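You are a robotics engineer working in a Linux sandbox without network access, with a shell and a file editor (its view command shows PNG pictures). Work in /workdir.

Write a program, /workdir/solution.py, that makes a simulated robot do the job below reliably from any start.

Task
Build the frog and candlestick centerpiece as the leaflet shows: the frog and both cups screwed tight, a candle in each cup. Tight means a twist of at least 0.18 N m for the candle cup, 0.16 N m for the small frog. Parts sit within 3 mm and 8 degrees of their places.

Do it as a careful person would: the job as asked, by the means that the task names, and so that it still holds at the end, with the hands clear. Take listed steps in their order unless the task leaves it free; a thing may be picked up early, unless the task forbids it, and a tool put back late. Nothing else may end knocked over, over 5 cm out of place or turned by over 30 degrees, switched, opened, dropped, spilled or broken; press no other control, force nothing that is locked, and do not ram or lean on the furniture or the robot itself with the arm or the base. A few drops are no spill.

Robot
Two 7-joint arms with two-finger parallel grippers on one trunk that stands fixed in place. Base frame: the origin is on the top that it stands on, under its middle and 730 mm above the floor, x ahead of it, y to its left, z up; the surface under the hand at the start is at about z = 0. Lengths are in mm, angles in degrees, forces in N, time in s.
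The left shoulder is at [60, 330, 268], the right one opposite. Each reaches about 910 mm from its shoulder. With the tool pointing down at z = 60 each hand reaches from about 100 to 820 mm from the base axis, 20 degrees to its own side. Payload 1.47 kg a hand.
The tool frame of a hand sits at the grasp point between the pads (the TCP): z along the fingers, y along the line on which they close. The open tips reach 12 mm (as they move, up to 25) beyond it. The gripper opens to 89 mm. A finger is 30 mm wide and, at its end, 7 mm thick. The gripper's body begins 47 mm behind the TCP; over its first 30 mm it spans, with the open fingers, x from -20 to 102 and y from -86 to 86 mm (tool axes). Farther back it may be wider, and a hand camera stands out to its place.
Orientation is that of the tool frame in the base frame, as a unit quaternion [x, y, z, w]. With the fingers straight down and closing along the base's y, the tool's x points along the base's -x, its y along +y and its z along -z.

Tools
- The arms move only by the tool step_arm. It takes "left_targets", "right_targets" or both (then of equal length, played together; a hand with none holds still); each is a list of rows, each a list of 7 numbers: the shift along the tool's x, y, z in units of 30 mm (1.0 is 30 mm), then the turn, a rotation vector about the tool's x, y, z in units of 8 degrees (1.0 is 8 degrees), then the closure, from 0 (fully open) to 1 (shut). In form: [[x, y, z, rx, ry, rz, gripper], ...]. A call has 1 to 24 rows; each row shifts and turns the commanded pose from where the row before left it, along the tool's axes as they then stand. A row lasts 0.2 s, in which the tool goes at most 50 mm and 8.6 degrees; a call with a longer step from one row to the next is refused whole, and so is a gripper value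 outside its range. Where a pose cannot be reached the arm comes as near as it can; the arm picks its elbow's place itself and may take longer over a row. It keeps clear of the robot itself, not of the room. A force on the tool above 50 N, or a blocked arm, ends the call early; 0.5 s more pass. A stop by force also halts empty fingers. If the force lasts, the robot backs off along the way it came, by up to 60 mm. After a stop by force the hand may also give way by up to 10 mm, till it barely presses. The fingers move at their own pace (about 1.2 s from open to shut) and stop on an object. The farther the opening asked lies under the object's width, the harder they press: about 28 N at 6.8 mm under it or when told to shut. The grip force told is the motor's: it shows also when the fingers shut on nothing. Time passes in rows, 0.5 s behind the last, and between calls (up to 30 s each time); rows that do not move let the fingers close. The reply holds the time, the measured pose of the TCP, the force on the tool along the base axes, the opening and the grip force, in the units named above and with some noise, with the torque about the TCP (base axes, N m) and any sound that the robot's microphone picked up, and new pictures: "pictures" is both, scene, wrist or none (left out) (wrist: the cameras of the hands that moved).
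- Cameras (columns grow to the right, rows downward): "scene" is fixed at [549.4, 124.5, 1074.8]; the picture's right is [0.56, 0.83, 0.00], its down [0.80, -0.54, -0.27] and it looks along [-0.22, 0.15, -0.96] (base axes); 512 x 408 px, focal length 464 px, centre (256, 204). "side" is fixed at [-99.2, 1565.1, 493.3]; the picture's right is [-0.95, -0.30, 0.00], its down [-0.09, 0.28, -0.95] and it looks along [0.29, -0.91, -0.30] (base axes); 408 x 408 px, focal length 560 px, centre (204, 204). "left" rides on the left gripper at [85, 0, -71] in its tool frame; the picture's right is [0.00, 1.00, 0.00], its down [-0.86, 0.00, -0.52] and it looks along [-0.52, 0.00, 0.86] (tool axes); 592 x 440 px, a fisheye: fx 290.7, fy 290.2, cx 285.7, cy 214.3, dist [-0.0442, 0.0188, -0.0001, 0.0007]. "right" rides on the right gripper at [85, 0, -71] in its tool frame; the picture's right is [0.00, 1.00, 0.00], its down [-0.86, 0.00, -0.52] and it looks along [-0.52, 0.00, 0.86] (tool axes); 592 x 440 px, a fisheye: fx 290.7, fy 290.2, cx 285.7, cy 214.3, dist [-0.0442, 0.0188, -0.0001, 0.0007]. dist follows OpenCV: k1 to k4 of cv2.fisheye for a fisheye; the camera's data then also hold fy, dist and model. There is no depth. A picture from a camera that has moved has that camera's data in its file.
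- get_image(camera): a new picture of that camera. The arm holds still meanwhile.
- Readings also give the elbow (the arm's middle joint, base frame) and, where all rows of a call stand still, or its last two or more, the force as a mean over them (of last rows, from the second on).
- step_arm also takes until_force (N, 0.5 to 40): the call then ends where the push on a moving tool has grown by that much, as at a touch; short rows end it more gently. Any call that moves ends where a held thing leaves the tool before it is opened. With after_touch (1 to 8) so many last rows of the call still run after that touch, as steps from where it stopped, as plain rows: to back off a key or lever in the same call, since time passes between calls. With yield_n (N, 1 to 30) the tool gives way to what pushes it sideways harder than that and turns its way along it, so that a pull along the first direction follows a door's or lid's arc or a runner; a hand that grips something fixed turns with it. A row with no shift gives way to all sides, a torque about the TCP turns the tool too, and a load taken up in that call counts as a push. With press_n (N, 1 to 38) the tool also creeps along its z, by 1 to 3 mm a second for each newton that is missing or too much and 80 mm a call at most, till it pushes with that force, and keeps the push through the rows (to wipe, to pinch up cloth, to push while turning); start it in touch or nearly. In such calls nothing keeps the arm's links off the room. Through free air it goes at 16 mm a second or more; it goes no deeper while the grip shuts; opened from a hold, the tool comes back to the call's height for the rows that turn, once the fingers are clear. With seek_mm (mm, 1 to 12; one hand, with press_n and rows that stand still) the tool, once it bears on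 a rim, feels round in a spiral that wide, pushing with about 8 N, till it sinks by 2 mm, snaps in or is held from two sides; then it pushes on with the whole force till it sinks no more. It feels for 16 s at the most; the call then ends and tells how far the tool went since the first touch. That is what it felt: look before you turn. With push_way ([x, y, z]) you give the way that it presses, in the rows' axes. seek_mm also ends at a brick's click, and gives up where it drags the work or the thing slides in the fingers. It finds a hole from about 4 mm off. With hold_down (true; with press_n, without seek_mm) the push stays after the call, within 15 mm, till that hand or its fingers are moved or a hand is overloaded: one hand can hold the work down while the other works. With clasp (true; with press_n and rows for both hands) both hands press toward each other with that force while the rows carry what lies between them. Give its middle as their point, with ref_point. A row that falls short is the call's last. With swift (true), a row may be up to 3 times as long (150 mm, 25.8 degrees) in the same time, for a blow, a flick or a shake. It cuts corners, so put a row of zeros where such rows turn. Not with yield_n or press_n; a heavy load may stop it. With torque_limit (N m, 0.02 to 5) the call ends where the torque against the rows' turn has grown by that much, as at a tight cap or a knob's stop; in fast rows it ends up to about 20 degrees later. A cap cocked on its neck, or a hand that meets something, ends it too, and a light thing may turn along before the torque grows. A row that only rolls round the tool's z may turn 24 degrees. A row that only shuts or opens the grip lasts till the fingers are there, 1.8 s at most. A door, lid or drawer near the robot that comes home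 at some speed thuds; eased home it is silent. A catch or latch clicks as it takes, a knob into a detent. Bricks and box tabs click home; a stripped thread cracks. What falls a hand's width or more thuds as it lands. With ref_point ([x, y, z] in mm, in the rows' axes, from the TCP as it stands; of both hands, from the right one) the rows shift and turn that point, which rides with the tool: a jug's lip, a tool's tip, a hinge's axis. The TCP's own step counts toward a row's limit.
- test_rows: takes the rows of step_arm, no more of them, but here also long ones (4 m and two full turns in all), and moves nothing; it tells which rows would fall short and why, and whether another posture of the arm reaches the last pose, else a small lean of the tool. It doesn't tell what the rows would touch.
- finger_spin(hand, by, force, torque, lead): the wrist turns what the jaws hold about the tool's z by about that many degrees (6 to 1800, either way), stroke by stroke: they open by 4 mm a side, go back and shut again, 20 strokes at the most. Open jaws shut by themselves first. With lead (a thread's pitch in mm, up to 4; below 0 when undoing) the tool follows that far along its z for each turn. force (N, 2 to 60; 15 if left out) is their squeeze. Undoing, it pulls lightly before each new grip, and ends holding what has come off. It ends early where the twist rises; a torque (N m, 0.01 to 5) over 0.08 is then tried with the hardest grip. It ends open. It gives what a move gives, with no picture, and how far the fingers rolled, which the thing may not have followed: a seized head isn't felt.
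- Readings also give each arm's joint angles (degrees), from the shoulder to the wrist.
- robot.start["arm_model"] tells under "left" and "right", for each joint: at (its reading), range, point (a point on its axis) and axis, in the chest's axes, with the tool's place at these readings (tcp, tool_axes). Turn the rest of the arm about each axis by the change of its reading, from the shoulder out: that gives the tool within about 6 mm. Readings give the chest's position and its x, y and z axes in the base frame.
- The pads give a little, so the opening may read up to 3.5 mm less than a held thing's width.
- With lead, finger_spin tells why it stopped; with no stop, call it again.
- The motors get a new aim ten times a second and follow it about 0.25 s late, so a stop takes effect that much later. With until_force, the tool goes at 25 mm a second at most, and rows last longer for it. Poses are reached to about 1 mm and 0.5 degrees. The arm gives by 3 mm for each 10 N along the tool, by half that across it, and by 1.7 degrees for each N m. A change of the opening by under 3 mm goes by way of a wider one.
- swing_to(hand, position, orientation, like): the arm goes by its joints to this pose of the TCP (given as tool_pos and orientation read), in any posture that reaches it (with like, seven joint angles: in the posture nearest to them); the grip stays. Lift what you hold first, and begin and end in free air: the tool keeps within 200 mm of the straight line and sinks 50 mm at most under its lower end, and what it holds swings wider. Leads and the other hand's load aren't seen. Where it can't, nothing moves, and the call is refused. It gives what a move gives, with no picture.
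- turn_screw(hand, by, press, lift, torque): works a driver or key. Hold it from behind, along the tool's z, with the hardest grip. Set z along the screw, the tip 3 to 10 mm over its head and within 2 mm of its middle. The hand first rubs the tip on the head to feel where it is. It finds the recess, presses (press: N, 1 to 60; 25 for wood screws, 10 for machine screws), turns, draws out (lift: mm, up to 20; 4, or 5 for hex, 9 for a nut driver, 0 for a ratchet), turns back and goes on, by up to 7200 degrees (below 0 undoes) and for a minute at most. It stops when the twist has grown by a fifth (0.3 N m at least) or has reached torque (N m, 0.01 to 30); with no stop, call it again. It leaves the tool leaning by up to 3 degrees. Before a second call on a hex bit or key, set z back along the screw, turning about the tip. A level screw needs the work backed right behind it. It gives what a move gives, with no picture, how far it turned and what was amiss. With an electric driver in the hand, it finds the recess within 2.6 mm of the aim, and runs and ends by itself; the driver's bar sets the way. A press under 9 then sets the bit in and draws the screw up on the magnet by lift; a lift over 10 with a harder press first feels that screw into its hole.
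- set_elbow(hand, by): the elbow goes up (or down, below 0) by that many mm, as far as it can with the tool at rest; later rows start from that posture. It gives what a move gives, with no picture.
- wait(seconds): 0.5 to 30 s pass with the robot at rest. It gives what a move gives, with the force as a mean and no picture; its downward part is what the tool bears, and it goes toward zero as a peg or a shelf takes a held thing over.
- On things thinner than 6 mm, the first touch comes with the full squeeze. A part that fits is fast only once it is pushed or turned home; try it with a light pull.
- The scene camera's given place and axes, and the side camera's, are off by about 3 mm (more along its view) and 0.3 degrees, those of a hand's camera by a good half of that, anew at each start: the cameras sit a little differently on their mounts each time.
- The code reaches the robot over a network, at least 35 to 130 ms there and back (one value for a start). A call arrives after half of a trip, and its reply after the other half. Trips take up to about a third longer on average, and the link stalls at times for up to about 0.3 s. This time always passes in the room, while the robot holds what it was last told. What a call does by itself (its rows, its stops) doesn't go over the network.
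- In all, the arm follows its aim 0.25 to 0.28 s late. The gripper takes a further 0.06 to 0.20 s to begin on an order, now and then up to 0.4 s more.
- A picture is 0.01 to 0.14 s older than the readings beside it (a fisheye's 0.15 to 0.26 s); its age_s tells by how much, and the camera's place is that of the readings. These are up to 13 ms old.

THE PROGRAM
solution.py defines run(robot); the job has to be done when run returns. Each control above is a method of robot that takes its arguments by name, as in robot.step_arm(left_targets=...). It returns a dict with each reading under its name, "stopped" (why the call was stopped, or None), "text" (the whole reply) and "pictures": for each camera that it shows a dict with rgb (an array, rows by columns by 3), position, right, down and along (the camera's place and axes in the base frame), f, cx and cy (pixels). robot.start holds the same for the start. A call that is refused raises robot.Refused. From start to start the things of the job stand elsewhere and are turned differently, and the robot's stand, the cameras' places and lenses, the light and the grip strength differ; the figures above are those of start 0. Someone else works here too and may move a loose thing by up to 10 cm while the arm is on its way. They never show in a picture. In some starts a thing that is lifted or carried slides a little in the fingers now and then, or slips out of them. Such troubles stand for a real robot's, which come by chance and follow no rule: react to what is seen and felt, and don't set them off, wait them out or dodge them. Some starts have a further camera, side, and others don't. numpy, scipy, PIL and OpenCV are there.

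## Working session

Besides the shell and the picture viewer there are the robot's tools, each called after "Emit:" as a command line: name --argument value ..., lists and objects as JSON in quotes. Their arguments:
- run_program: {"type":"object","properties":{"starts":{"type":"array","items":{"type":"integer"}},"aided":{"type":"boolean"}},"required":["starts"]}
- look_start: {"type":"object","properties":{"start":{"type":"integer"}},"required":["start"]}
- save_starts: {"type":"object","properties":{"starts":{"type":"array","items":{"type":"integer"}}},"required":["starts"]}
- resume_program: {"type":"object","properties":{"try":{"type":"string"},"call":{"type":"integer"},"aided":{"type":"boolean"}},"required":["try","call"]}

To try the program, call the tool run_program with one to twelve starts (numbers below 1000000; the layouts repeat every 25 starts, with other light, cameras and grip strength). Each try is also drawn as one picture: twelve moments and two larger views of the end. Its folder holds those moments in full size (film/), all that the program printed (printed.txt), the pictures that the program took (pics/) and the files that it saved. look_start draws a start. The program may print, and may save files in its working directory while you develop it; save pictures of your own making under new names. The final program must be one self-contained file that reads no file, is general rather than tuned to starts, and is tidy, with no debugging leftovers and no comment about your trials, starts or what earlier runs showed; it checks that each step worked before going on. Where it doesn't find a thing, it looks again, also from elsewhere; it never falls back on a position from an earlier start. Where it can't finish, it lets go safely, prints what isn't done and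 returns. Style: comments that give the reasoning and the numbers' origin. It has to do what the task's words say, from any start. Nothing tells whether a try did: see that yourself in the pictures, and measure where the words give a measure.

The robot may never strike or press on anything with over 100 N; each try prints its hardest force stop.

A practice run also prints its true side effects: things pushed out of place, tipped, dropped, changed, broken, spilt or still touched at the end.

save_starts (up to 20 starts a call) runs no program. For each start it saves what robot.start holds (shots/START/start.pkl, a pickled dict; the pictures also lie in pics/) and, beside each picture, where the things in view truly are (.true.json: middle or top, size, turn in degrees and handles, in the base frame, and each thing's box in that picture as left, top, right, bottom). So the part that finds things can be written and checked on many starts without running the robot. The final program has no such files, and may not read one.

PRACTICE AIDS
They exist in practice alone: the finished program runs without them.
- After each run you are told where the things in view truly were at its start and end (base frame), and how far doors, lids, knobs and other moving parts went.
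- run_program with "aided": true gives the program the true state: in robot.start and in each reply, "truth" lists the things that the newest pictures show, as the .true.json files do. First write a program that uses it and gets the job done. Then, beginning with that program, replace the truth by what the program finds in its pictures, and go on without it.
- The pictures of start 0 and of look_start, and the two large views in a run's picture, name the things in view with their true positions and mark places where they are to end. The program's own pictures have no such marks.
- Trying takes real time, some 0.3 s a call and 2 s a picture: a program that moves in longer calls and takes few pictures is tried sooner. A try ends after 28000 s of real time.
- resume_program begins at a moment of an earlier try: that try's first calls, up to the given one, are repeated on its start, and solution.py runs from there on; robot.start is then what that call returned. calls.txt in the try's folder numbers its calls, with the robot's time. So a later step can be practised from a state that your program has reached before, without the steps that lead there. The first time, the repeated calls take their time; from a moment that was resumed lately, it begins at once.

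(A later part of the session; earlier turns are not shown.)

```bash
cd /workdir && cat src/p0_head.py src/p1_view.py
```

```text
"""Builds the frog and candlestick centerpiece with two arms and their wrist cameras.

The table is surveyed once; then each part is looked at from close by, gripped, carried to
its rod, felt onto it and checked. Whatever goes wrong on the way raises a Setback, after which
the hand backs out, looks again and takes the step up from where things really are.
Lengths are in mm, angles in degrees, forces in N, torques in N m.
"""
from collections import namedtuple
from contextlib import contextmanager, suppress
from functools import cache

import cv2
import numpy as np
from scipy.optimize import least_squares, linear_sum_assignment
from scipy.spatial.transform import Rotation

# ------------------------------------------------------------------------------------ the kit

Kind = namedtuple("Kind", "colour profile width reach")


def ball_profile(radius, height):
    """Outline of a ball that is cut flat at both ends of its bore."""
    return [(np.sqrt(radius ** 2 - (z - height / 2) ** 2), z) for z in np.linspace(0, height, 7)]


# profile: (radius, height) corners of the turned outline, measured on close-up pictures.
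# width: where the pads meet the part. reach: how high over the part's underside the finger tips
# end. Flat parts need all the depth there is; balls and the vase are held round their widest
# girth; the stem by its straight neck, as the jaws would squeeze its cone out; cups and candles
# high enough for the tips to clear the pan and the cup below them.
KINDS = {
    "finial foot": Kind("green", [(28, 0), (28, 8), (15, 13), (15, 17)], 56, 1.5),
    "tapered stem": Kind("green", [(16, 0), (16, 3), (10.5, 17), (10.5, 22)], 21, 13),
    "finial collar": Kind("green", [(14, 0), (18, 4), (18, 6), (13, 10)], 36, 1.5),
    "finial ball": Kind("green", ball_profile(28, 50), 56, 11),
    "frog": Kind("green", [(20, 0), (20, 7), (21, 20), (17, 42), (9, 56)], 40.5, 1.5),
    "round foot": Kind("white", [(25, 0), (25, 7), (11.5, 14), (11.5, 18)], 50, 1.5),
    "ball bead": Kind("brown", ball_profile(17, 29), 34, 3),
    "vase spindle": Kind("white", [(10, 0), (16, 7), (17.5, 15), (16, 24), (9, 42), (12, 48), (12, 52)], 35, 4),
    "spacer ring": Kind("brass", [(16, 0), (17, 1.5), (17, 7), (15.5, 9)], 34, 1.5),
    "spool spindle": Kind("blue", [(15, 0), (15, 5), (9, 15), (15, 25), (15, 30)], 30, 1.5),
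    "drip pan": Kind("brass", [(14, 0), (25, 6), (25, 10), (24, 11)], 50, 1.5),
    "candle cup": Kind("brass", [(15.5, 0), (15.5, 31), (16.5, 32), (16.5, 34)], 31, 6),
    "candle": Kind("white", [(9.5, 0), (11, 3), (11, 78), (10, 80)], 22, 40),
}
HEIGHT = {name: kind.profile[-1][1] for name, kind in KINDS.items()}
RADIUS = {name: max(r for r, _ in kind.profile) for name, kind in KINDS.items()}
SCREWED = ("frog", "candle cup")
THREADED = tuple(name for name in KINDS if name not in (*SCREWED, "candle"))  # these slide down a rod
TWO_WAY = ("finial collar", "finial ball", "ball bead", "spacer ring", "spool spindle")  # both ends alike
BORE = {name: 3.6 for name in THREADED} | {"candle cup": 11.5}  # radius of the hole on top

# The base, its rods and the cup's socket, measured like the parts.
BASE_SIZE = (300, 90, 22)
ROD_RADIUS = 2.7
CUP_DEPTH = 21
RODS = {"tall": (105, 179.5), "middle": (0, 128), "short": (-105, 140)}  # along the base, tip height

# The leaflet's steps 2 to 10, in its order.
STEPS = (
    [(name, "middle") for name in ("finial foot", "tapered stem", "finial collar", "finial ball", "frog")]
    + [(name, "tall") for name in ("round foot", "ball bead", "vase spindle", "spacer ring",
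                                   "spool spindle", "drip pan")]
    + [(name, "short") for name in ("round foot", "vase spindle", "ball bead", "drip pan")]
    + [("candle cup", "tall"), ("candle cup", "short"), ("candle", "short"), ("candle", "tall")]
)

# ----------------------------------------------------------------------------------- geometry

UP = np.array([0.0, 0.0, 1.0])
DOWN = np.diag([-1.0, 1.0, -1.0])  # the tool's axes with the fingers straight down


def turn(axis, angle):
    """The rotation matrix for an angle about "x", "y" or "z"."""
    return Rotation.from_euler(axis, angle, degrees=True).as_matrix()


def spin(vector):
    """The rotation matrix for a rotation vector; spin_of goes the other way."""
    return Rotation.from_rotvec(vector, degrees=True).as_matrix()


def spin_of(matrix):
    return Rotation.from_matrix(matrix).as_rotvec(degrees=True)


def wrap(angle):
    return (angle + 180) % 360 - 180


def heading(angle):
    """The level unit vector at this angle from x; bearing goes the other way."""
    return np.stack([np.cos(np.radians(angle)), np.sin(np.radians(angle)), 0.0 * angle], -1)


def bearing(vector):
    return np.degrees(np.arctan2(vector[1], vector[0]))


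def unit(vectors):
    return vectors / np.maximum(np.linalg.norm(vectors, axis=-1, keepdims=True), 1e-9)


def apart(p, q):
    """Distance between two points as seen from above."""
    return float(np.hypot(p[0] - q[0], p[1] - q[1]))


def ramp(x, zero, one):
    """A soft threshold: 0 at zero, 1 at one, linear between."""
    return np.clip((x - zero) / (one - zero), 0, 1)


def circles(profile, foot, axis=UP, count=32):
    """Points on the circles of a turned outline whose underside has its middle at foot."""
    u = unit(np.cross(axis, [1, 0, 0] if abs(axis[0]) < 0.9 else [0, 1, 0]))
    angles = np.linspace(0, 2 * np.pi, count, endpoint=False)[:, None]
    ring = np.cos(angles) * u + np.sin(angles) * np.cross(axis, u)
    return np.concatenate([foot + z * axis + r * ring for r, z in profile])


# ----------------------------------------------------------------------------------- pictures

# The wrist camera's place and axes (right, down, along) in the tool frame, from the data sheet.
CAMERA_AT = np.array([85.0, 0.0, -71.0])
CAMERA_AXES = np.array([[0, 1, 0], [-0.856, 0, -0.517], [-0.517, 0, 0.856]])


def finger_tip(opening):
    """How far the tips reach beyond the TCP. They swing on 55 mm links; the other two numbers
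    make that 12 mm when open and 25 mm at the most, as in the data sheet."""
    return np.sqrt(55 ** 2 - (opening / 2 - 9.04) ** 2) - 30.04


def unburn(rgb):
    """Makes up for overexposure that cuts off red, then green, over much of the table. Wood has 1.3
    times as much green as blue and as much red again; for white things, whose blue is cut off too, 1.12."""
    red, green, blue = np.moveaxis(rgb, -1, 0)
    if ((red > 250) & (blue < 225)).mean() < 0.03:
        return rgb
    green = np.maximum(green, (green > 250) * blue * (1.3 - 0.18 * ramp(blue, 240, 252)))
    red = np.maximum(red, (red > 250) * green * np.minimum(green / (blue + 1), 1.3))
    return np.dstack([red, green, blue])


class View:
    """A picture, its camera, and how much each pixel looks like each material."""

    def __init__(self, picture, hand=None):
        self.hand, self.lens = hand, {k: v for k, v in picture.items() if k != "rgb"}
        self.size = np.array(picture["rgb"].shape[1::-1])
        self.axes = np.array([picture["right"], picture["down"], picture["along"]], float)
        self.position = np.array(picture["position"], float)
        self.usable = np.ones(picture["rgb"].shape[:2], np.uint8)
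        if hand:
            self.tcp, self.tool = hand.position.copy(), self.axes.T @ CAMERA_AXES
            self.mask_gripper(hand.opening)
            self.remount(hand.mount)
        self.sort_colours(picture["rgb"])

    def remount(self, mount):
        """Places the camera by the tool's reading and the mount's error (shift, turn)."""
        self.position = self.tcp + self.tool @ (CAMERA_AT + mount[:3])
        self.axes = CAMERA_AXES @ (self.tool @ spin(mount[3:])).T

    def mask_gripper(self, opening):
        """Leaves out the black corners outside the fisheye's circle (radius 300 px), the palm
        (from row 368 down) and the fingers. A finger is two prisms, 2 mm larger than it is."""
        self.remount(np.zeros(6))
        self.usable[:] = 0
        cv2.circle(self.usable, (round(self.lens["cx"]), round(self.lens["cy"])), 300, 1, -1)
        self.usable[368:] = 0
        tip = finger_tip(opening)
        blade, link = [(-1, 1), (10, 1), (16, -42), (-1, -42)], [(-1, -36), (18, -36), (44, -70), (-1, -70)]
        for side in (-1, 1):
            for section in (blade, link):
                corners = [(x, side * (opening / 2 + y), tip + z) for y, z in section for x in (-17, 17)]
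                pixels = self.project(self.tcp + np.array(corners) @ self.tool.T)
                cv2.fillConvexPoly(self.usable, cv2.convexHull(pixels.round().astype(np.int32)), 0)

    def paint(self, mask, name, foot, axis, value):
        """Marks what a part hides, with 2 mm to spare."""
        pixels = self.project(circles([(r + 2, z) for r, z in KINDS[name].profile], foot, axis))
        cv2.fillConvexPoly(mask, cv2.convexHull(pixels.round().astype(np.int32)), value)

    def project(self, points):
        """The pixels of points in the base frame, by OpenCV's fisheye model or a pinhole's."""
        lens, q = self.lens, (points - self.position) @ self.axes.T
        off = np.maximum(np.hypot(q[..., 0], q[..., 1]), 1e-9)
        if "dist" in lens:
            angle = np.arctan2(off, q[..., 2])
            radius = angle * np.polyval([*lens["dist"][::-1], 1], np.minimum(angle, 1.5) ** 2)
        else:
            radius = off / np.maximum(q[..., 2], 1e-3)
        focal = [lens["f"], lens.get("fy", lens["f"])]
        return q[..., :2] * (radius / off)[..., None] * focal + [lens["cx"], lens["cy"]]

    def rays(self, pixels):
        """Unit directions in the base frame: the inverse of project."""
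        lens = self.lens
        q = (pixels - np.array([lens["cx"], lens["cy"]])) / [lens["f"], lens.get("fy", lens["f"])]
        radius = np.maximum(np.linalg.norm(q, axis=-1, keepdims=True), 1e-9)
        angle = np.arctan(radius)
        if "dist" in lens:
            for _ in range(5):
                angle = radius / np.polyval([*lens["dist"][::-1], 1], angle ** 2)
        return np.concatenate([q * np.sin(angle) / radius, np.cos(angle)], -1) @ self.axes

    def on_level(self, pixels, height):
        """Where the pixels' rays meet a level plane; rays that don't fall end far away."""
        rays = self.rays(pixels)
        return self.position + rays * ((height - self.position[2]) / np.minimum(rays[..., 2:], -1e-3))

    def sample(self, image, pixels):
        """The image's values at an array of pixels of any shape; 0 outside the picture."""
        flat = np.clip(pixels, -9, 9999).reshape(-1, 2).astype(np.float32)
        grid = np.resize(flat, (len(flat) // 1000 + 1, 1000, 2))  # cv2.remap wants short rows
        values = cv2.remap(image, grid, None, cv2.INTER_LINEAR)
        return values.reshape(-1, *image.shape[2:])[:len(flat)].reshape(pixels.shape[:-1] + image.shape[2:])

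    def sees(self, pixels):
        return self.sample(self.usable, pixels) > 0

    def sort_colours(self, rgb):
        """Exposure and colour cast change with every picture, so colours are taken as log ratios
        to the table's: lightness, red against green, green against blue (yellow). The table is
        the commonest warm tone where the work top should be, deep shade (under 30) left out."""
        logs = np.log(unburn(cv2.GaussianBlur(rgb.astype(np.float32), (0, 0), 0.6)) + 6)  # 6 drowns the grain
        tones = logs @ np.array([[1 / 3, 1, 0], [1 / 3, -1, 1], [1 / 3, 0, -1]], np.float32)
        pixels = np.mgrid[2:self.size[0]:5, 2:self.size[1]:5].reshape(2, -1).T.astype(float)
        ground = self.on_level(pixels, 0)
        wanted = self.sees(pixels) & (np.abs(ground[:, :2] - [300, 0]) < [380, 1000]).all(1)
        wood = self.sample(tones, pixels[wanted] if wanted.sum() > 300 else pixels)
        wood = wood[wood[:, 0] > np.log(30)] if (wood[:, 0] > np.log(30)).sum() > 100 else wood
        warmth = wood[:, 1] + wood[:, 2]
        table = np.median(wood[np.abs(warmth - np.percentile(warmth, 75)) < 0.05], 0)
        for _ in range(3):
            table = np.median(wood[np.linalg.norm(wood[:, 1:] - table[1:], axis=1) < 0.1], 0)
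        self.tones = (tones - table).astype(np.float32)

    def colour(self, name, pixels=None):
        """0 to 1 for each pixel. The limits lie midway between the materials' measured tones."""
        light, red, yellow = np.moveaxis(self.tones if pixels is None else self.sample(self.tones, pixels), -1, 0)
        if name == "green":
            return ramp(red, -0.14, -0.26) * ramp(yellow - red, 0.1, 0.3)
        if name == "blue":
            return ramp(red, -0.17, -0.27) * ramp(yellow, -0.24, -0.36)
        if name == "brass":
            return ramp(yellow - red, 0.08, 0.2) * ramp(red, -0.24, -0.18) * ramp(yellow - 0.25 * light, -0.2, -0.1)
        if name == "brown":
            return ramp(red - yellow, 0.06, 0.14) * ramp(red, -0.08, -0.02) * ramp(light, 0.2, 0)
        if name == "white":
            return ramp(red, -0.05, -0.1) * ramp(red, -0.28, -0.22) * ramp(yellow, 0, -0.05) * ramp(light, -0.4, -0.1)
        # Wood, lit or in shade.
        return ramp(abs(red - 0.4 * yellow), 0.09, 0.05) * ramp(abs(yellow), 0.17, 0.11) * ramp(light, -1.4, -1.1)

    def normals(self, points, tangents):
        """The picture's direction across an edge at each of its points."""
        along = unit(self.project(points + 0.1 * unit(tangents)) - self.project(points))
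        return along[:, ::-1] * [1, -1]

    def outline(self, name, foot, axis=UP, count=48):
        """Points spread evenly round a part's outline as seen from here, and its way at each.
        Stretches where the convex hull only bridges a waist are left out."""
        points = circles(KINDS[name].profile, foot, axis)
        sight = unit(points.mean(0) - self.position)
        across = unit(np.cross(sight, self.axes[1]))
        q = (points - self.position) @ np.array([across, np.cross(sight, across), sight]).T
        flat = (1000 * q[:, :2] / q[:, 2:]).astype(np.float32)
        hull = cv2.convexHull(flat, returnPoints=False)[:, 0]
        following = np.roll(hull, -1)
        lengths = np.linalg.norm(flat[following] - flat[hull], axis=1)
        ends = np.cumsum(lengths)
        at = (np.arange(count) + 0.5) / count * ends[-1]
        i = np.searchsorted(ends, at)
        chords = points[following[i]] - points[hull[i]]
        spread = points[following[i]] - chords * ((ends[i] - at) / lengths[i])[:, None]
        # Each circle has 32 points, so a bridge is a long chord that skips a circle.
        bridge = (np.abs(following[i] // 32 - hull[i] // 32) > 1) & (np.linalg.norm(chords, axis=1) > 15)
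        return spread[~bridge], chords[~bridge]

    def edge_strength(self, points, tangents, span):
        """For each model point, how much of an edge lies at each half pixel along its normal."""
        normals = self.normals(points, tangents)
        offsets = np.arange(-span - 1, span + 1.1, 0.5)
        pixels = self.project(points)[:, None] + offsets[:, None] * normals[:, None]
        tones = self.sample(self.tones, pixels) * [1, 3, 2.5]  # hue varies less than light does
        step = np.linalg.norm(tones[:, 4:] - tones[:, :-4], axis=2).astype(np.float32)
        peak = cv2.dilate(step, np.ones((1, 11)))
        # Wood grain steps by under 0.08 in two pixels, a part's edge by 0.25 or more.
        return ramp(step, 0.05, 0.25) * (step / (peak + 1e-6)) ** 4, normals


def bore(name, foot, axis=UP, count=16):
    """Points round the mouth of a part's hole, and the circle's way at each."""
    middle = foot + HEIGHT[name] * axis
    points = circles([(BORE[name], 0)], middle, axis, count)
    return points, np.cross(axis, points - middle)


def find_bore(view, name, foot, axis=UP):
    """The pixel at the middle of a bore's mouth: where its rim is darkest inside against outside,
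    within 4 px and in steps of an eighth. None if it isn't at least a fifth darker there."""
    middle = view.project(foot + HEIGHT[name] * axis)
    rim = view.project(bore(name, foot, axis, 32)[0])
    shifts = np.mgrid[-32:33, -32:33].reshape(2, -1, 1).T[0, :, None] / 8
    outside, inside = (view.sample(view.tones, rim + way * unit(rim - middle) + shifts)[..., 0] for way in (1, -1))
    contrast = np.minimum(outside - inside, 0.8).mean(1)
    best = shifts[contrast.argmax(), 0]
    return middle + best if contrast.max() > 0.2 and np.abs(best).max() < 4 else None


def part_edges(view, name, foot, axis=UP):
    """A part's outline, and the mouth of its hole if that faces the camera."""
    edges = [view.outline(name, foot, axis)]
    if name in BORE and (view.position - foot - HEIGHT[name] * axis) @ axis > 20:
        edges.append(bore(name, foot, axis))
    return tuple(np.concatenate(part) for part in zip(*edges))


def plinth(view, foot, axis=UP):
    """The near half of the frog's round plinth: its one edge that shows whichever way it faces."""
    toward = view.position - foot
    toward = unit(toward - (toward @ axis) * axis)
    angles = np.radians(np.linspace(-80, 80, 33))[:, None]
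    spokes = np.cos(angles) * toward + np.sin(angles) * np.cross(axis, toward)
    return foot + KINDS["frog"].profile[0][0] * spokes, np.cross(axis, spokes)


def find_plinth(view, foot):
    """The frog's foot: where the plinth's disc is all green and the green ends at its near edge.
    The search goes 16 mm each way, as far as the frog's body can mislead a fit of its outline."""
    shifts = np.mgrid[-16:17, -16:17, :1].reshape(3, -1).T[:, None]
    spokes, green = plinth(view, foot)[0] - foot, view.colour("green").astype(np.float32)
    inside, beyond, body = (view.sample(green, view.project(foot + shifts + points)).mean(1)
                            for points in (0.92 * spokes, 1.08 * spokes, circles([(18, 3), (10, 7)], 0)))
    foot = foot + shifts[np.argmax(inside - beyond + body), 0]
    return foot + [*match([(view, *plinth(view, foot))], LEVEL_SHIFTS, [1.5, 1.5])[0], 0]


def close_edges(view, name, foot, axis=UP):
    """The edges that can be trusted to a millimetre from close by."""
    return plinth(view, foot, axis) if name == "frog" else part_edges(view, name, foot, axis)


def match(models, motions, spans):
    """Slides model edges over pictures. models: (view, points, tangents) each. motions: for each
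    freedom, a function that gives the points' shift for one unit of it. spans: how far each is
    searched. Gives the best amounts, and for each model the share of its edge that was found."""
    strengths, slopes, owners, span_px = [], [], [], 30
    for index, (view, points, tangents) in enumerate(models):
        pixels = view.project(points)
        seen = view.sees(pixels)
        if seen.sum() < 6:
            continue
        points, pixels = points[seen], pixels[seen]
        strength, normals = view.edge_strength(points, tangents[seen], span_px)
        moved = np.stack([view.project(points + move(points)) for move in motions])
        slopes.append(((moved - pixels) * normals).sum(2))
        strengths.append(strength)
        owners.append(np.full(len(points), index))
    best, shares = np.zeros(len(motions)), np.zeros(len(models))
    if not strengths:
        return best, shares
    strength, slope, owner = np.concatenate(strengths), np.concatenate(slopes, 1), np.concatenate(owners)
    rows = np.arange(len(owner))

    def found(amounts):
        at = np.clip(2 * (amounts @ slope + span_px), 0, strength.shape[1] - 1.001)
        low = at.astype(int)
        return strength[rows, low] * (1 + low - at) + strength[rows, low + 1] * (at - low)

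    # A coarse grid in steps of about a pixel, then finer ones round the best point.
    spans = np.array(spans, float)
    steps = np.maximum(1 / np.abs(slope).max(1), spans / (20 if len(spans) < 3 else 7))
    for _ in range(3):
        ticks = [np.arange(-count, count + 1) * step for count, step in zip(np.ceil(spans / steps), steps)]
        grid = best + np.stack(np.meshgrid(*ticks), -1).reshape(-1, len(spans))
        best = grid[np.argmax(found(grid).sum(1))]
        spans, steps = steps, steps / 3
    sums, counts = (np.bincount(owner, weights, len(models)) for weights in (found(best), None))
    return best, sums / np.maximum(counts, 1)


def shift(vector):
    """A motion for match that moves all points alike."""
    return lambda points: np.asarray(vector, float)


LEVEL_SHIFTS = [shift([1, 0, 0]), shift([0, 1, 0])]
```

```bash
cd /workdir && cat src/p2_find.py
```

```text
# ------------------------------------------------------------------------------ finding things

FAIR_FIT = 0.45  # the right part in the right place scores 0.6 to 0.9, a bare patch under 0.3
GOOD_FIT = 0.8  # with its mark showing it scores up to 1.25, another part of its colour up to 0.75
# The spots on the table under the shoulders, from the data sheet.
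SHOULDERS = {"left": np.array([60.0, 330.0, 0.0]), "right": np.array([60.0, -330.0, 0.0])}
NO_FACING = np.zeros(3)  # all parts but the frog are round


class Part:
    """A loose part. foot is the middle of its underside and axis points from there to its top.
    place stays the same while the part isn't moved."""

    def __init__(self, name, foot, score=0.0, axis=UP, facing=NO_FACING):
        self.name, self.foot, self.score, self.axis = name, np.array(foot, float), score, axis
        self.place, self.facing = self.foot.copy(), facing

    @property
    def upright(self):
        return self.axis[2] > 0.999

    def middle(self):
        return self.foot + HEIGHT[self.name] / 2 * self.axis

    def points(self):
        return circles(KINDS[self.name].profile, self.foot, self.axis)

    def below(self, point):
        """The spot under this point, at the level that the part rests on."""
        return np.array([*point[:2], self.points()[:, 2].min()])

    def girth(self):
        """The middle of its widest stretch, where a fallen part is gripped."""
        widest = [z for r, z in KINDS[self.name].profile if r > RADIUS[self.name] - 1.6]
        return self.foot + np.mean(widest) * self.axis

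    def post(self):
        """Place, radius and height of an upright cylinder round the part."""
        points = self.points()
        return self.middle(), np.linalg.norm((points - self.middle())[:, :2], axis=1).max(), points[:, 2].max()


def on_table(point, reach=710):
    """Between the table's edge and the wall, off the feet of the camera pole (radius 50) and the
    arms (63), and within reach of a shoulder: 710 mm for an upright hand, 850 for a leaning one."""
    return (-80 < point[0] < 760 and apart(point, [0, 0]) > 62
            and 72 < min(apart(point, shoulder) for shoulder in SHOULDERS.values()) < reach)


def patches(view, colour, known=()):
    """Area and middle pixel of each patch of this colour, without what the known parts cover.
    The smallest part fills about 80 px of the farthest picture; under 25 px is a speck."""
    mask = (view.colour(colour) > 0.5) * view.usable
    for part in known:
        if in_view(view, part.name, part.foot, 0.01):
            view.paint(mask, part.name, part.foot, part.axis, 0)
    _, _, stats, middles = cv2.connectedComponentsWithStats(cv2.morphologyEx(mask, cv2.MORPH_OPEN, np.ones((3, 3))))
    return [(area, middle) for area, middle in zip(stats[1:, cv2.CC_STAT_AREA], middles[1:]) if area >= 25]


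def guesses(view, names):
    """(name, foot) for each patch of colour that has about the size of such a part, and wood round it."""
    for colour in {KINDS[name].colour for name in names}:
        for area, middle in patches(view, colour):
            for name in (name for name in names if KINDS[name].colour == colour):
                # The shaded side of a white part takes on the table's colour; its top stays white.
                foot = view.on_level(middle, HEIGHT[name] * (0.7 if colour == "white" else 0.5)) * [1, 1, 0]
                if not on_table(foot) or not in_view(view, name, foot, 0.5):
                    continue
                pixels = view.project(view.outline(name, foot)[0])
                ratio = area / cv2.contourArea(pixels.astype(np.float32))
                around = middle + 1.35 * (pixels - middle)
                if (0.15 if colour == "white" else 0.45) < ratio < 1.6 and view.colour("wood", around).mean() > 0.3:
                    yield name, foot


def in_range(view, points):
    """Whether a pixel there spans under 2.4 mm, and the view is from more than 25 degrees above."""
    sight = view.position - points
    far = np.linalg.norm(sight, axis=-1)
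    return (far < 2.4 * view.lens["f"]) & (sight[..., 2] > np.sin(np.radians(25)) * far)


def in_view(view, name, foot, share=0.7):
    """Whether that much of the part shows, well enough to be fitted."""
    return in_range(view, foot) and view.sees(view.project(circles(KINDS[name].profile, foot, count=8))).mean() >= share


def colour_shares(view, name, foot, axis=UP):
    """How much of the part's colour there is inside its outline, and how much just outside."""
    pixels = view.project(view.outline(name, foot, axis)[0])
    middle = view.project(foot + HEIGHT[name] / 2 * axis)
    spokes = pixels - middle
    inside = np.concatenate([middle + share * spokes for share in (0.45, 0.65, 0.85)])
    outside = pixels + 0.1 * spokes + 2 * unit(spokes)
    return [view.colour(KINDS[name].colour, p[view.sees(p)]).sum() / max(view.sees(p).sum(), 1)
            for p in (inside, outside)]


def colour_fit(view, name, foot, axis=UP):
    """1 where the colour fills the outline and ends there. Only the lit 60 % of a white part look white."""
    filled, spilt = colour_shares(view, name, foot, axis)
    return (min(1, 1.6 * filled) if KINDS[name].colour == "white" else filled) - spilt


def nearest(views, name, foot, count):
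    """The views that show this part largest."""
    return sorted((view for view in views if in_view(view, name, foot)),
                  key=lambda view: np.linalg.norm(view.position - foot) / view.lens["f"])[:count]


def fit_part(views, name, foot, span):
    """The upright part that best explains the nearest views; its score is 1 for a perfect fit."""
    views = nearest(views, name, foot, 6)
    if not views:
        return Part(name, foot)
    for span in (span, 2):
        step, shares = match([(view, *part_edges(view, name, foot)) for view in views], LEVEL_SHIFTS, [span] * 2)
        foot = foot + [*step, 0]
    scores = sorted(((share + colour_fit(view, name, foot)) / 2 for view, share in zip(views, shares)), reverse=True)
    # Some views are hidden by other things, so only the better ones count.
    return Part(name, foot, np.mean(scores[:max(2, len(scores) - 2)]))


def sight_parts(views, names):
    """Every place where one of these parts may stand, best first."""
    tried, parts = [], []
    for view in views:
        for name, foot in guesses(view, names):
            if all(name != other or apart(foot, at) > 8 for other, at in tried):
                parts.append(fit_part(views, name, foot, 16 if KINDS[name].colour == "white" else 10))
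                tried += [(name, foot), (name, parts[-1].foot)]
    return sorted((part for part in parts if part.score > 0.3 and on_table(part.foot)),
                  key=lambda part: -part.score)


def take_stock(sighted, names):
    """One part for each name, no two in one place, so that together they fit best. Some kinds look
    alike from afar (collar and stem, frog and ball); knowing how many there are tells them apart."""
    places, table = [], []
    for part in sorted(sighted, key=lambda part: -part.score):
        index = next((i for i, place in enumerate(places) if apart(place, part.foot) < 25), len(places))
        if index == len(places):
            places.append(part.foot)
            table.append({})
        table[index].setdefault(part.name, part)
    scores = np.array([[row[name].score if name in row else 0 for name in names] for row in table])
    pairs = zip(*linear_sum_assignment(scores.reshape(-1, len(names)), maximize=True))
    return [table[i][names[j]] for i, j in pairs if scores[i, j] > FAIR_FIT]


def find_facing(views, foot):
    """The way that the standing frog faces, to about 20 degrees. Two balls, one for its body and
    one for its head, are turned till they cover the most green and the least else."""
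    centres, radii, angles = np.array([[-1, 0, 11], [11, 0, 35]]), np.array([22, 14]), np.arange(0, 360, 10)
    spots, scores = foot + np.mgrid[-50:51:2, -50:51:2, 28:29].reshape(3, -1).T, np.zeros(len(angles))
    for view in nearest(views, "frog", foot, 3):
        rays, pixels = unit(spots - view.position)[:, None], view.project(spots)
        votes = (2 * view.colour("green", pixels) - 1) * view.sees(pixels)
        for index, angle in enumerate(angles):
            misses = np.linalg.norm(np.cross(rays, foot + centres @ turn("z", angle).T - view.position), axis=-1)
            scores[index] += ramp((misses - radii).min(1), 1, -1) @ votes
    return heading(angles[scores.argmax()])


def mark_shows(view, name, foot, axis):
    """0 to 1: whether the end that faces the camera has its dark mark, a hole or a wick."""
    if name == "candle":
        at, radii, facing = foot + (HEIGHT[name] + 3) * axis, (0, 4), 1
    else:
        top = (view.position - foot) @ axis > HEIGHT[name] / 2 and name in BORE
        at, hole = foot + top * HEIGHT[name] * axis, BORE[name] if top else ROD_RADIUS + 1
        radii, facing = (hole - 1.8, hole + 2), unit(view.position - at) @ (axis if top else -axis)
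    shifts = 0.75 * np.mgrid[-2:3, -2:3].reshape(2, -1).T[:, None]
    inside, around = (view.sample(view.tones, view.project(circles([(radius, 0)], at, axis, 16)) + shifts)
                      for radius in radii)
    return ramp((around - inside)[..., 0].mean(1).max(), 0.1, 0.5) * (facing > 0.3)


def tilts(name):
    """The tilts at which a part can come to rest, with a small bonus for the likelier ones. Left to
    itself it rests where its centre of mass is lowest; it may also lean on something."""
    radii, heights = np.array(KINDS[name].profile).T
    levels = np.linspace(0, HEIGHT[name], 50)
    centre = np.average(levels, weights=np.interp(levels, heights, radii) ** 2)
    angles = np.radians(np.arange(-1, 182))[:, None]
    lift = (radii * np.abs(np.sin(angles)) - (heights - centre) * np.cos(angles)).max(1)
    stable = np.flatnonzero((lift[1:-1] < lift[:-2]) & (lift[1:-1] <= lift[2:]))
    stable = stable[stable <= 90] if name in TWO_WAY else stable
    leaning = [tilt for tilt in (20, 40, 60) if np.abs(stable - tilt).min() > 10 and name != "frog"]
    return [(tilt, 0.05) for tilt in stable] + [(tilt, 0) for tilt in leaning]


def fit_fallen(views, name, pixel, floor):
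    """The pose that best explains the views, for a part whose middle shows at about this pixel of
    the first one. Outline and colour score as in fit_part; the mark tells one end from the other."""
    @cache
    def fit(tilt, azimuth, bonus):
        axis = turn("z", azimuth) @ turn("y", tilt) @ UP
        height = HEIGHT[name] / 2 * axis[2] - circles(KINDS[name].profile, 0, axis)[:, 2].min()
        foot = views[0].on_level(pixel, floor + height) - HEIGHT[name] / 2 * axis
        for span in (12, 2):
            outlines = [(view, *view.outline(name, foot, axis)) for view in views]
            step, shares = match(outlines, LEVEL_SHIFTS, [span] * 2)
            foot = foot + [*step, 0]
        scores = [(share + colour_fit(view, name, foot, axis)) / 2 + 0.2 * mark_shows(view, name, foot, axis)
                  for view, share in zip(views, shares)]
        return Part(name, foot, np.mean(scores) + bonus * (1 + (tilt == 0)), axis)

    # Every 15 degrees round, then finer about the three best.
    poses = [(tilt, azimuth, bonus) for tilt, bonus in tilts(name)
             for azimuth in range(0, 360 if tilt % 180 else 1, 15)]
    poses += [(tilt + more, azimuth + round_by, bonus * (more == 0))
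              for tilt, azimuth, bonus in sorted(poses, key=lambda pose: fit(*pose).score)[-3:] if tilt % 180
              for more in (-7, 0, 7) for round_by in (-5, 0, 5)]
    return max((fit(*pose) for pose in poses), key=lambda part: part.score)


class Calibration:
    """Works out how each wrist camera sits on its mount. A bore is a sharp dark spot at a known
    height; its rays from different poses meet only if the mount is right."""

    def __init__(self, hands):
        self.hands, self.places, self.sightings = hands, [], []

    def add(self, view, part):
        """Notes the ray to a bore that shows well: 4 px wide (480 mm away), from 36 degrees above."""
        top = part.foot + HEIGHT[part.name] * UP
        sight = view.position - top
        if not (view.hand and part.name in THREADED and part.upright
                and np.linalg.norm(sight) < min(480, 1.7 * sight[2])
                and in_view(view, part.name, part.foot, 0.6) and view.sees(view.project(top))):
            return
        rough, _ = match([(view, *part_edges(view, part.name, part.foot))], LEVEL_SHIFTS, [8, 8])
        pixel = find_bore(view, part.name, part.foot + [*rough, 0])
        if pixel is not None:
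            if not any(place is part.place for place in self.places):
                self.places.append(part.place)
            index = next(i for i, place in enumerate(self.places) if place is part.place)
            ray = view.axes @ view.rays(pixel)
            self.sightings.append((self.hands.index(view.hand), index, view.tcp, view.tool, ray, top[2]))

    def solve(self):
        """Fits both mounts, and the bores' places along with them, to all the rays so far."""
        if not self.sightings:
            return
        side, index, tcp, tool, ray, height = map(np.array, zip(*self.sightings))
        first = np.array(self.places)[:, :2]
        # The data sheet's errors: about 1.5 mm across the view, twice that along it, 0.2 degrees.
        prior = np.zeros((6, 6))
        prior[:3, :3], prior[3:, 3:] = CAMERA_AXES / [[1.5], [1.5], [3.5]], np.eye(3) / 0.2

        def misfit(unknown):
            mounts, moves = unknown[:12].reshape(2, 6), unknown[12:].reshape(-1, 2)
            tops = np.column_stack([(first + moves)[index], height])
            local = np.einsum("ni,nij->nj", tops - tcp, tool) - CAMERA_AT - mounts[side, :3]
            seen = unit(np.einsum("ni,nij->nj", local, spin(mounts[:, 3:])[side])) @ CAMERA_AXES.T
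            # A bore's middle is found to a quarter of a pixel, which is 0.001 rad.
            return np.concatenate([(seen - ray).ravel() / 0.001, (mounts @ prior.T).ravel(), moves.ravel() / 20])

        begin = np.concatenate([*(hand.mount for hand in self.hands), np.zeros(first.size)])
        solved = least_squares(misfit, begin, loss="soft_l1").x
        for hand, mount in zip(self.hands, solved[:12].reshape(2, 6)):
            hand.mount = mount


# The table as a map with 4 mm cells, as far as the arms reach.
CELL = 4
GROUND = np.stack(np.mgrid[-148.0:850:CELL, -1200:1200:CELL, :1], -1)[:, :, 0]


def table_map(views):
    """For each cell: whether any view saw bare wood there, and what share of them did (0.5: unseen)."""
    most, total, count = np.zeros((3, *GROUND.shape[:2]), np.float32)
    for view in views:
        pixels = view.project(GROUND)
        seen = view.sees(pixels) & in_range(view, GROUND)
        wood = seen * view.sample(cv2.blur(view.colour("wood").astype(np.float32), (3, 3)), pixels)
        most, total, count = np.maximum(most, wood), total + wood, count + seen
    return [np.where(count > 0, wood, 0.5).astype(np.float32) for wood in (most, total / np.maximum(count, 1))]


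class Base:
    """The three-rod base and what is on its rods. Its long axis, at yaw, points to the tall rod."""

    def __init__(self, middle, yaw, stacks):
        self.middle, self.yaw, self.stacks = np.array(middle, float), yaw, stacks

    def rod(self, rod, height):
        """The point on a rod's axis at this height."""
        return self.middle + RODS[rod][0] * heading(self.yaw) + height * UP

    def floor(self, point):
        """Height of what lies under this point: the block's top or the table."""
        local = (point - self.middle) @ turn("z", self.yaw)
        return BASE_SIZE[2] * (np.abs(local[:2]) < np.array(BASE_SIZE[:2]) / 2).all()

    def parts(self):
        return [Part(name, self.rod(rod, height)) for rod in RODS for name, height in self.layers(rod)]

    def layers(self, rod):
        """(name, height of its underside) for each part on a rod."""
        height = BASE_SIZE[2]
        for name in self.stacks[rod]:
            yield name, height - CUP_DEPTH * (name == "candle")
            height += HEIGHT[name]

    def stack_top(self, rod):
        return max([BASE_SIZE[2]] + [height + HEIGHT[name] for name, height in self.layers(rod)])

    def seat(self, rod):
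        """Height at which the next part comes to rest."""
        return self.stack_top(rod) - CUP_DEPTH * (self.stacks[rod][-1:] == ["candle cup"])

    def top(self, rod):
        """Height of the rod's tip, or of what covers it."""
        return max(RODS[rod][1], self.stack_top(rod))

    def block_edges(self, view):
        """A side of the block that faces the camera ends at the table, the others end on top.
        Blur makes the dark block look 1 mm smaller all round."""
        points, ways = [], []
        for quarter in range(4):
            out, along = heading(self.yaw + 90 * quarter), heading(self.yaw + 90 * quarter + 90)
            depth, length = BASE_SIZE[quarter % 2] / 2 - 1, BASE_SIZE[1 - quarter % 2] / 2 - 5
            height = 0 if (view.position - self.middle) @ out > depth else BASE_SIZE[2]
            for at in np.linspace(-length, length, 16 + 12 * (quarter % 2)):
                points.append(self.middle + depth * out + at * along + height * UP)
                ways.append(along)
        return np.array(points), np.array(ways)

    def rod_edges(self, view, rod, lowest):
        """Both sides of a rod, from its tip down to this height."""
        points = self.rod(rod, np.arange(RODS[rod][1] - 2, lowest, -6)[:, None])
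        side = ROD_RADIUS * unit(np.cross(UP, self.rod(rod, 0) - view.position))
        return np.concatenate([points + side, points - side]), np.tile(UP, (2 * len(points), 1))

    def models(self, view):
        """Two sets of edges for match: what shows of the block, and of the rods and their parts."""
        covered = np.zeros_like(view.usable)

        def showing(points, ways):
            free = view.sample(covered, view.project(points)) == 0
            return points[free], ways[free]

        above = [self.rod_edges(view, rod, self.stack_top(rod) + 15) for rod in RODS]
        for part in sorted(self.parts(), key=lambda part: np.linalg.norm(part.foot - view.position)):
            if part.name != "frog":  # the only part that isn't round
                above.append(showing(*view.outline(part.name, part.foot, count=24)))
            view.paint(covered, part.name, part.foot, UP, 1)
        return [(view, *showing(*self.block_edges(view))), (view, *map(np.concatenate, zip(*above)))]

    def refit(self, views, span):
        """The base that fits these views best near this one, and how well. A shift along the block
        keeps its long sides in place, so the worse of the two sets of edges counts double."""
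        base = self
        for span in (span, 1.5):
            middle = base.middle
            motions = LEVEL_SHIFTS + [lambda points: np.radians(np.cross(UP, points - middle))]
            models = [model for view in views for model in base.models(view)]
            step, shares = match(models, motions, [span, span, span / 3])  # a degree moves the ends by 3 mm
            base = Base(middle + [*step[:2], 0], base.yaw + step[2], self.stacks)
        return base, (np.sort(shares.reshape(-1, 2)) @ [2 / 3, 1 / 3]).max()


def find_patch(wood, size, yaws, open_back=False):
    """Middle and angle of the rectangle that best covers the map's wood and has 24 mm of wood
    round it. A perfect one scores 1; None if none scores clearly over a half."""
    cells, best = np.stack(np.mgrid[-66:67, -66:67], -1) * CELL, (0.55, None)
    for yaw in yaws:
        beyond = cells @ turn("z", yaw)[:2, :2]
        behind = open_back & (beyond[..., 0] > size[0] / 2)
        beyond = (np.abs(beyond) - np.array(size[:2]) / 2).max(-1)
        inside, round_it = beyond < 0, (beyond > 0) & (beyond < 24) & ~behind
        scores = cv2.filter2D(wood, -1, round_it / round_it.sum() - inside / inside.sum())
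        if scores.max() > best[0]:
            best = scores.max(), (GROUND[np.unravel_index(scores.argmax(), scores.shape)], yaw)
    return best[1]


def find_base(views, stacks):
    """The base, from the patch that it covers in every view; its rods tell which way round it stands."""
    patch = find_patch(table_map(views)[0], BASE_SIZE, range(0, 180, 3))
    if patch is None:
        return None
    near = sorted((view for view in views if view.hand), key=lambda view: apart(view.position, patch[0]))[:8]
    fits = [Base(patch[0], patch[1] + half, stacks).refit(near, 8) for half in (0, 180)]

    def tall_rod_shows(fit):
        """Only the tall rod fills the stretch between the short rod's tip and its own."""
        models = [(view, *fit[0].rod_edges(view, "tall", RODS["short"][1] + 6)) for view in views]
        return sum(match([model], LEVEL_SHIFTS, [2, 2])[1][0] ** 4 for model in models)

    return max(fits, key=(lambda fit: fit[1]) if stacks["tall"] else tall_rod_shows)[0]
```

```bash
cd /workdir && cat src/p3_table.py
```

```text
# ------------------------------------------------------------------------------ keeping clear

LEAFLET = (170, 420, 270)  # depth of its stand, width, height; the sheet leans back by 30 degrees
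CLUTTER_HEIGHT = 35  # of the other kit's parts
WRIST = 247  # by the arm's model, the sixth joint lies so far behind the TCP and 76 mm inboard
FOREARM_RADIUS = 52  # 45, and some more as the elbow may swing


def hand_shape(opening):
    """The hand as balls (x, y, z, radius) in the tool frame, after the side camera's pictures."""
    tip, half = finger_tip(opening), opening / 2
    balls = [(85, 0, -82, 25), (62, 0, -105, 10), (45, 0, -125, 10),  # the camera and its arm
             (-38, 0, -115, 25), (-38, 0, -140, 25),  # the box opposite
             (0, 0, -170, 45), (0, 0, -210, 45), (0, 0, -255, 55)]  # the wrist
    links = (8, 55), (20, 65), (31, 76), (29, 90)  # these move with the fingers
    body = (10, -67, 20), (32, -67, 20), (22, -100, 32), (15, -135, 34)
    for side in (-1, 1):
        # A finger is 30 mm wide and 7 mm thick at its tip, and twice that 45 mm farther back.
        balls += [(x, side * (half + 3.5 + back / 13), tip - 3.5 - back, 3.5 + back / 13)
                  for x in (-11.5, -4, 4, 11.5) for back in range(0, 45, 7)]
        balls += [(0, side * (half + out), tip - back, 12) for out, back in links]
        balls += [(0, side * y, z, radius) for y, z, radius in body]
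    return np.array(balls, float)


def outside(*gaps):
    """Distance from a box or cylinder, given the gaps along its axes; below 0 inside."""
    gaps = np.broadcast_arrays(*gaps)
    return np.linalg.norm(np.maximum(gaps, 0), axis=0) + np.minimum(np.max(gaps, axis=0), 0)


def forearm(hand, positions, axes):
    """Middles of balls round the forearm, which rises from the sixth joint to an elbow about 550 mm high."""
    along = axes[..., 2]
    wrist = positions - WRIST * along
    across = unit(np.cross(along, (hand.shoulder - wrist) * [1, 1, 0]))
    joint = wrist + 76 * np.cross(across, along)
    rising = unit(hand.shoulder + 550 * UP - joint)
    return np.stack([joint + way * rising + side * across for way in (0, 70, 140) for side in (-40, 40)], -2)


def robot_gaps(points, hand):
    """Distance to the arms' columns, the idle arm's bulging shoulder, and the camera pole, which
    has a bracket and leans back. The sizes are taken from the side camera's pictures."""
    x, y, z = np.moveaxis(points, -1, 0)
    gaps = [outside(np.abs(x + 15) - 95, np.abs(y) - 33, np.abs(z - 95) - 22),
            np.hypot(x + 0.24 * np.maximum(z - 110, 0), y) - 22]
    for side, at in SHOULDERS.items():
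        radius = np.hypot(x - at[0], y - at[1])
        gaps += [outside(radius - 50, z - 330)] + [outside(radius - 125, 160 - z)] * (side != hand.side)
    return np.min(gaps, axis=0)


def cell_of(points):
    """The map's index for each point."""
    index = np.round((points[..., :2] - GROUND[0, 0, :2]) / CELL).astype(int)
    return tuple(np.clip(index[..., i], 0, GROUND.shape[i] - 1) for i in (0, 1))


def disc(radius):
    return cv2.getStructuringElement(cv2.MORPH_ELLIPSE, (2 * (radius // CELL) + 1,) * 2)


class Table:
    """What is known of the work top: the base, what is on its rods, loose parts and all else."""

    def __init__(self, views, base, parts):
        self.base, self.parts = base, parts
        wood = table_map(views)[1]
        # The leaflets stand behind the base, roughly facing the robot.
        self.leaflets, rest = [], np.where(GROUND[..., 0] > base.middle[0] + 70, wood, 1)
        while len(self.leaflets) < 4 and (patch := find_patch(rest, LEAFLET, range(-30, 31, 2), True)):
            self.leaflets.append(patch)
            rest[np.abs(GROUND[..., 1] - patch[0][1]) < 260] = 1
        # What is left when the known things are taken off the map is another kit. Its board looks
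        # like the table, but shows by its studs, which stand 55 mm apart and 20 mm from its edge.
        specks = (wood < 0.7) & (self.gaps(GROUND + 5 * UP) > 45)
        board = cv2.morphologyEx(specks.astype(np.uint8), cv2.MORPH_CLOSE, disc(32))
        self.clutter = cv2.dilate(cv2.morphologyEx(board, cv2.MORPH_OPEN, disc(40)), disc(24)) > 0
        self.bare = cv2.erode((wood > 0.8).astype(np.uint8), disc(36)) > 0  # the widest part's radius is 28

    def posts(self, ignore):
        """(place, radius, height) of every upright round thing but the one being worked on."""
        posts = [part.post() for part in self.parts if part is not ignore]
        for rod in (rod for rod in RODS if rod != ignore):
            at = self.base.rod(rod, 0)
            posts.append((at, ROD_RADIUS, RODS[rod][1]))
            posts += [(at, RADIUS[name], height + HEIGHT[name]) for name, height in self.base.layers(rod)]
        return posts

    def gaps(self, points, ignore=None):
        """Distance from each point to the nearest thing on the table, the robot's feet included."""
        x, y, z = np.moveaxis(points, -1, 0)
        posts = self.posts(ignore) + [([0, 0], 52, 80)] + [(at, 66, 20) for at in SHOULDERS.values()]
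        gaps = [outside(np.hypot(x - at[0], y - at[1]) - radius, z - top) for at, radius, top in posts]
        along, across, _ = np.moveaxis(np.abs((points - self.base.middle) @ turn("z", self.base.yaw)), -1, 0)
        gaps.append(outside(along - BASE_SIZE[0] / 2, across - BASE_SIZE[1] / 2, z - BASE_SIZE[2]))
        for middle, yaw in self.leaflets:
            back, across, _ = np.moveaxis((points - middle) @ turn("z", yaw), -1, 0)
            sheet = 0.5 * z - 0.866 * (back + LEAFLET[0] / 2)
            gaps.append(outside(sheet, np.abs(across) - LEAFLET[1] / 2, z - LEAFLET[2]))
        if self.leaflets:  # the stands back on to the wall and its sill
            gaps.append(max(middle[0] for middle, _ in self.leaflets) + LEAFLET[0] / 2 - x + 40 * ramp(z, 230, 200))
        return np.min(gaps, axis=0)

    def clearance(self, hand, positions, axes, shape, ignore=None):
        """For each pose, the least gap of the hand and its forearm to anything; 15 mm is as good as
        more. Fingers that come down on clutter count as a narrow gap only, since its outline is a guess."""
        balls = positions[..., None, :] + shape[:, :3] @ np.swapaxes(axes, -1, -2)
        over_table = np.where(shape[:, 2] < -45, balls[..., 2], np.inf)  # only fingers may come down to it
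        gaps = np.min([self.gaps(balls, ignore), robot_gaps(balls, hand), over_table], axis=0)
        least = (gaps - shape[:, 3]).min(-1)
        cluttered = (self.clutter[cell_of(balls)] & (balls[..., 2] - shape[:, 3] < CLUTTER_HEIGHT)).mean(-1)
        # The arm avoids the robot by itself, but doesn't feel its forearm touch other things.
        arm = forearm(hand, positions, axes)
        arm_gaps = np.minimum(self.gaps(arm), arm[..., 2] - CLUTTER_HEIGHT * self.clutter[cell_of(arm)]).min(-1)
        return np.minimum(np.minimum(least, 15) - 12 * cluttered, arm_gaps - FOREARM_RADIUS)

    def free_spots(self, near):
        """Bare places to set a part down. Room all round counts first, up to the 75 mm that an open
        hand needs; among equals, the nearest come first."""
        spots = GROUND[::5, ::5][(self.bare & ~self.clutter)[::5, ::5]]
        room = self.gaps(spots + 5 * UP)
        return spots[np.argsort(np.linalg.norm(spots - near, axis=1) / 15 - np.minimum(room, 75))]

    def unclaimed(self, part, ignore=None):
        """Whether a sighting lies clear of all the things that are known already."""
        return self.gaps(part.below(part.middle()) + 5 * UP, ignore) > 4

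    def find_stray(self, views, name, near):
        """The best sighting of a part that is not on the list, however it lies; nearest first."""
        colour, half, leads = KINDS[name].colour, min(RADIUS[name], HEIGHT[name] / 2), []
        for view in views:
            # A lead is a patch of its colour, at least a sixth of its size, where nothing known stands.
            for area, pixel in patches(view, colour, self.parts + self.base.parts()):
                floor = self.base.floor(view.on_level(pixel, BASE_SIZE[2] + half))
                spot = view.on_level(pixel, floor + half) - half * UP
                area *= (np.linalg.norm(spot - view.position) / view.lens["f"]) ** 2  # now in square mm
                if (on_table(spot, 850) and in_view(view, name, spot) and area > 0.3 * RADIUS[name] * HEIGHT[name]
                        and self.unclaimed(Part(name, spot))):
                    leads.append((spot, view, pixel))
        best, tried = Part(name, near), []
        for spot, view, pixel in sorted(leads, key=lambda lead: apart(lead[0], near)):
            if best.score < GOOD_FIT and all(apart(spot, at) > 12 for at in tried):
                others = nearest([other for other in views if other is not view], name, spot, 2)
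                part = fit_fallen([view, *others], name, pixel, spot[2])
                # Many things fit a single view or lie among the clutter; the frog fits only roughly.
                part.score += 0.1 * (name == "frog") - 0.1 * (not others) - 0.1 * self.clutter[cell_of(spot)]
                best = part if part.score > best.score and self.unclaimed(part) else best
                tried += [spot, part.middle()]
        return best
```

```bash
cd /workdir && grep -n -B16 "PRINT finial foot: the fingers" runs/045_start73/log.txt | cut -c1-250; echo ------; grep -n -B10 "PRINT spacer ring: out of reach" runs/045_start77/log.txt | cut -c1-250; echo -----; grep -n -B12 "PRINT spacer ring: the fingers" runs/045_start79/log.txt | cut -c1-250
```

```text
26-  47   65.6     r step n=8 [ 276.1 -640.7  290.1] F [-0.5 -0.4 -0.1] T0.02 op 88.7 0.0 q [-22 -83] 
27-  49   68.0     r step n=8 [  57.  -708.2  289.4] F [ 0.3 -0.5  0.5] T0.00 op 88.7 0.0 q [-36 -77] 
28-  50   68.0   mounts [ 0.59  0.38 -0.77  0.05 -0.12 -0.01] [-0.49  0.04  0.59  0.05 -0.13  0.  ]
29-  50   68.0 >> do_step finial foot middle (real 147)
30-  50   68.0 >> pick finial foot middle 
31-  51   68.0   = choose [297] -> Way(10.0 right goal [  72.6 -216.5   26.9] yaw 84 lean 20)
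32-  52   85.7     r step n=21 [128.2 -90.1 268.6] F [1.  0.8 0.3] T0.02 op 69.9 0.1 q [ 34 -43] 
33-  53   87.0     r set_ by=400 [129.  -90.3 268.4] F [0.2 0.1 0.3] T0.01 op 69.9 0.0 q [ 16 -23] ['right hand out of reach, approached as far as the arm can: row 1']
34-  54   89.2     r step n=8 [  74.  -197.1   79.4] F [-0.2  0.4  0.1] T-0.01 op 69.9 0.1 q [ 30 -16] 
35-  55   90.5     r set_ by=400 [  74.1 -196.9   78.4] F [ 0.2 -0.3  0.3] T0.01 op 69.9 0.1 q [ 7 -4] ['right hand out of reach, approached as far as the arm can: row 1']
36-  56   90.5   = locate pic24 Part(finial foot [  72.7 -215.4] 0.89) -> True
37-  57   93.2     r step n=2 until_force=3 [  74.1 -213.    32. ] F [-0.7  0.7  0. ] T0.04 op 69.9 0.0 q [12 -6] 
38-  58   94.0     r step n=1 until_force=6 [  74.5 -213.    30.6] F [-0.5  0.1 -0.4] T-0.03 op 69.9 0.0 q [ 23 -11] 
39-  59   94.8     r step n=1 until_force=6 [  74.3 -213.3   30.5] F [-0.2  0.3  0.8] T-0.01 op 69.9 0.2 q [ 23 -11] ["right hand out of reach, approached as far as the arm can: row 1 (row 1: the arm would meet the robot's body; short by 3.0 mm and 0
40-  60   96.0     r step n=3 [  76.1 -196.4   78.8] F [ 0.   0.3 -0.4] T0.01 op 69.9 0.1 q [ 21 -12] 
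41-  61   97.7     r step n=5 [129.5 -92.  271.4] F [-1.  -0.2  0.2] T-0.01 op 69.9 0.0 q [ 10 -18] 
42:  61   97.7 PRINT finial foot: the fingers did not get round the part
------
400- 344  611.2   mounts [-1.16  1.8   0.01  0.05  0.02 -0.04] [ 1.75  2.22  0.8   0.01 -0.16  0.01]
401- 345  612.1     r step n=1 [ 209.5 -281.7   31.7] F [ 0.2 -1.2  0.5] T0.00 op 33.9 27.8 q [-72  40] 
402- 346  613.3     r step n=3 [ 217.  -279.6   74.9] F [ 0.2  0.2 -0.1] T0.00 op 33.9 28.2 q [-60  39] 
403- 347  615.0     r step n=5 [ 288.5 -255.2  269.4] F [-0.4 -0.8 -0.4] T0.04 op 33.9 27.7 q [-36  39] 
404- 347  615.0 >> fit right[spacer ring [ 9.3 -0.  26.4] 10.0] [27] tall 
405- 348  615.0   = choose [27] -> Way(12.5 right goal [349.1 106.2 148.6] yaw 56 lean 10)
406- 349  617.9     r step n=9 [349.4 105.9 268.8] F [ 0.9  0.9 -0.4] T0.02 op 33.9 27.6 q [-105   18] 
407- 350  618.9     r set_ by=400 [349.4 105.8 268.8] F [ 0.5 -0.3  0.7] T-0.02 op 33.9 28.2 q [-105   18] ['right hand out of reach, approached as far as the arm can: row 1']
408- 351  620.0     r step n=4 [349.2 104.9 267.4] F [ 0.1 -0.1 -0.3] T0.02 op 33.9 27.8 q [-92  28] ['right hand out of reach, approached as far as the arm can: row 2 (row 2: joint 1 at its end (1 is at the shoulder); short by 1.0 mm and 5.0 degrees
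409- 352  620.9     r step n=1 [348.7 106.6 270.1] F [ 0.2 -0.1  0.1] T0.01 op 33.9 27.6 q [-88  30] 
410: 352  620.9 PRINT spacer ring: out of reach
-----
387- 334  578.0   = track pic70 True Base([ 331.7 -335.9] 90.74) 0.69 ['three-rod base [332.0, -336.0, 90.0] yaw -89.0 tilt 0']
388- 334  578.0 >> do_step spacer ring tall (real 833)
389- 334  578.0 >> pick spacer ring tall 
390- 335  578.0   = choose [294] -> Way(6.1 right goal [ 231.9 -324.7   28.1] yaw -49 lean 10)
391- 336  581.3     r step n=10 [ 299.4 -331.2  269.6] F [-0.2 -0.5  1.2] T0.01 op 48.4 0.1 q [13 38] 
392- 337  582.3     r set_ by=400 [ 299.8 -331.   269.9] F [ 0.7 -0.6  0.1] T0.00 op 48.4 0.0 q [ 6 44] ['right hand out of reach, approached as far as the arm can: row 1']
393- 338  584.3     r step n=7 [ 234.4 -331.7   75.6] F [ 0.1 -0.6 -0.5] T-0.02 op 48.4 0.2 q [ 2 36] 
394- 339  584.3   = locate pic71 Part(spacer ring [ 234.9 -328.2] 0.86) -> True
395- 340  586.7     r step n=1 until_force=3 [ 231.1 -326.5   35.4] F [-0.2  0.4  0.5] T0.02 op 48.4 0.1 q [22 24] 
396- 341  587.5     r step n=1 until_force=6 [ 231.5 -327.    34.5] F [ 0.4 -0.3  0.3] T0.03 op 48.4 0.0 q [22 24] ["right hand out of reach, approached as far as the arm can: row 1 (row 1: the arm would meet the robot's body; short by 5.0 mm and 0.0
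397- 342  588.8     r step n=3 [ 235.1 -332.2   75.5] F [-0.3 -0.3 -0.3] T0.01 op 48.4 0.1 q [19 26] 
398- 343  590.3     r step n=5 [ 299.5 -332.2  270.3] F [-0.2  0.4 -0.4] T0.00 op 48.4 0.0 q [18 33] 
399: 343  590.3 PRINT spacer ring: the fingers did not get round the part
```

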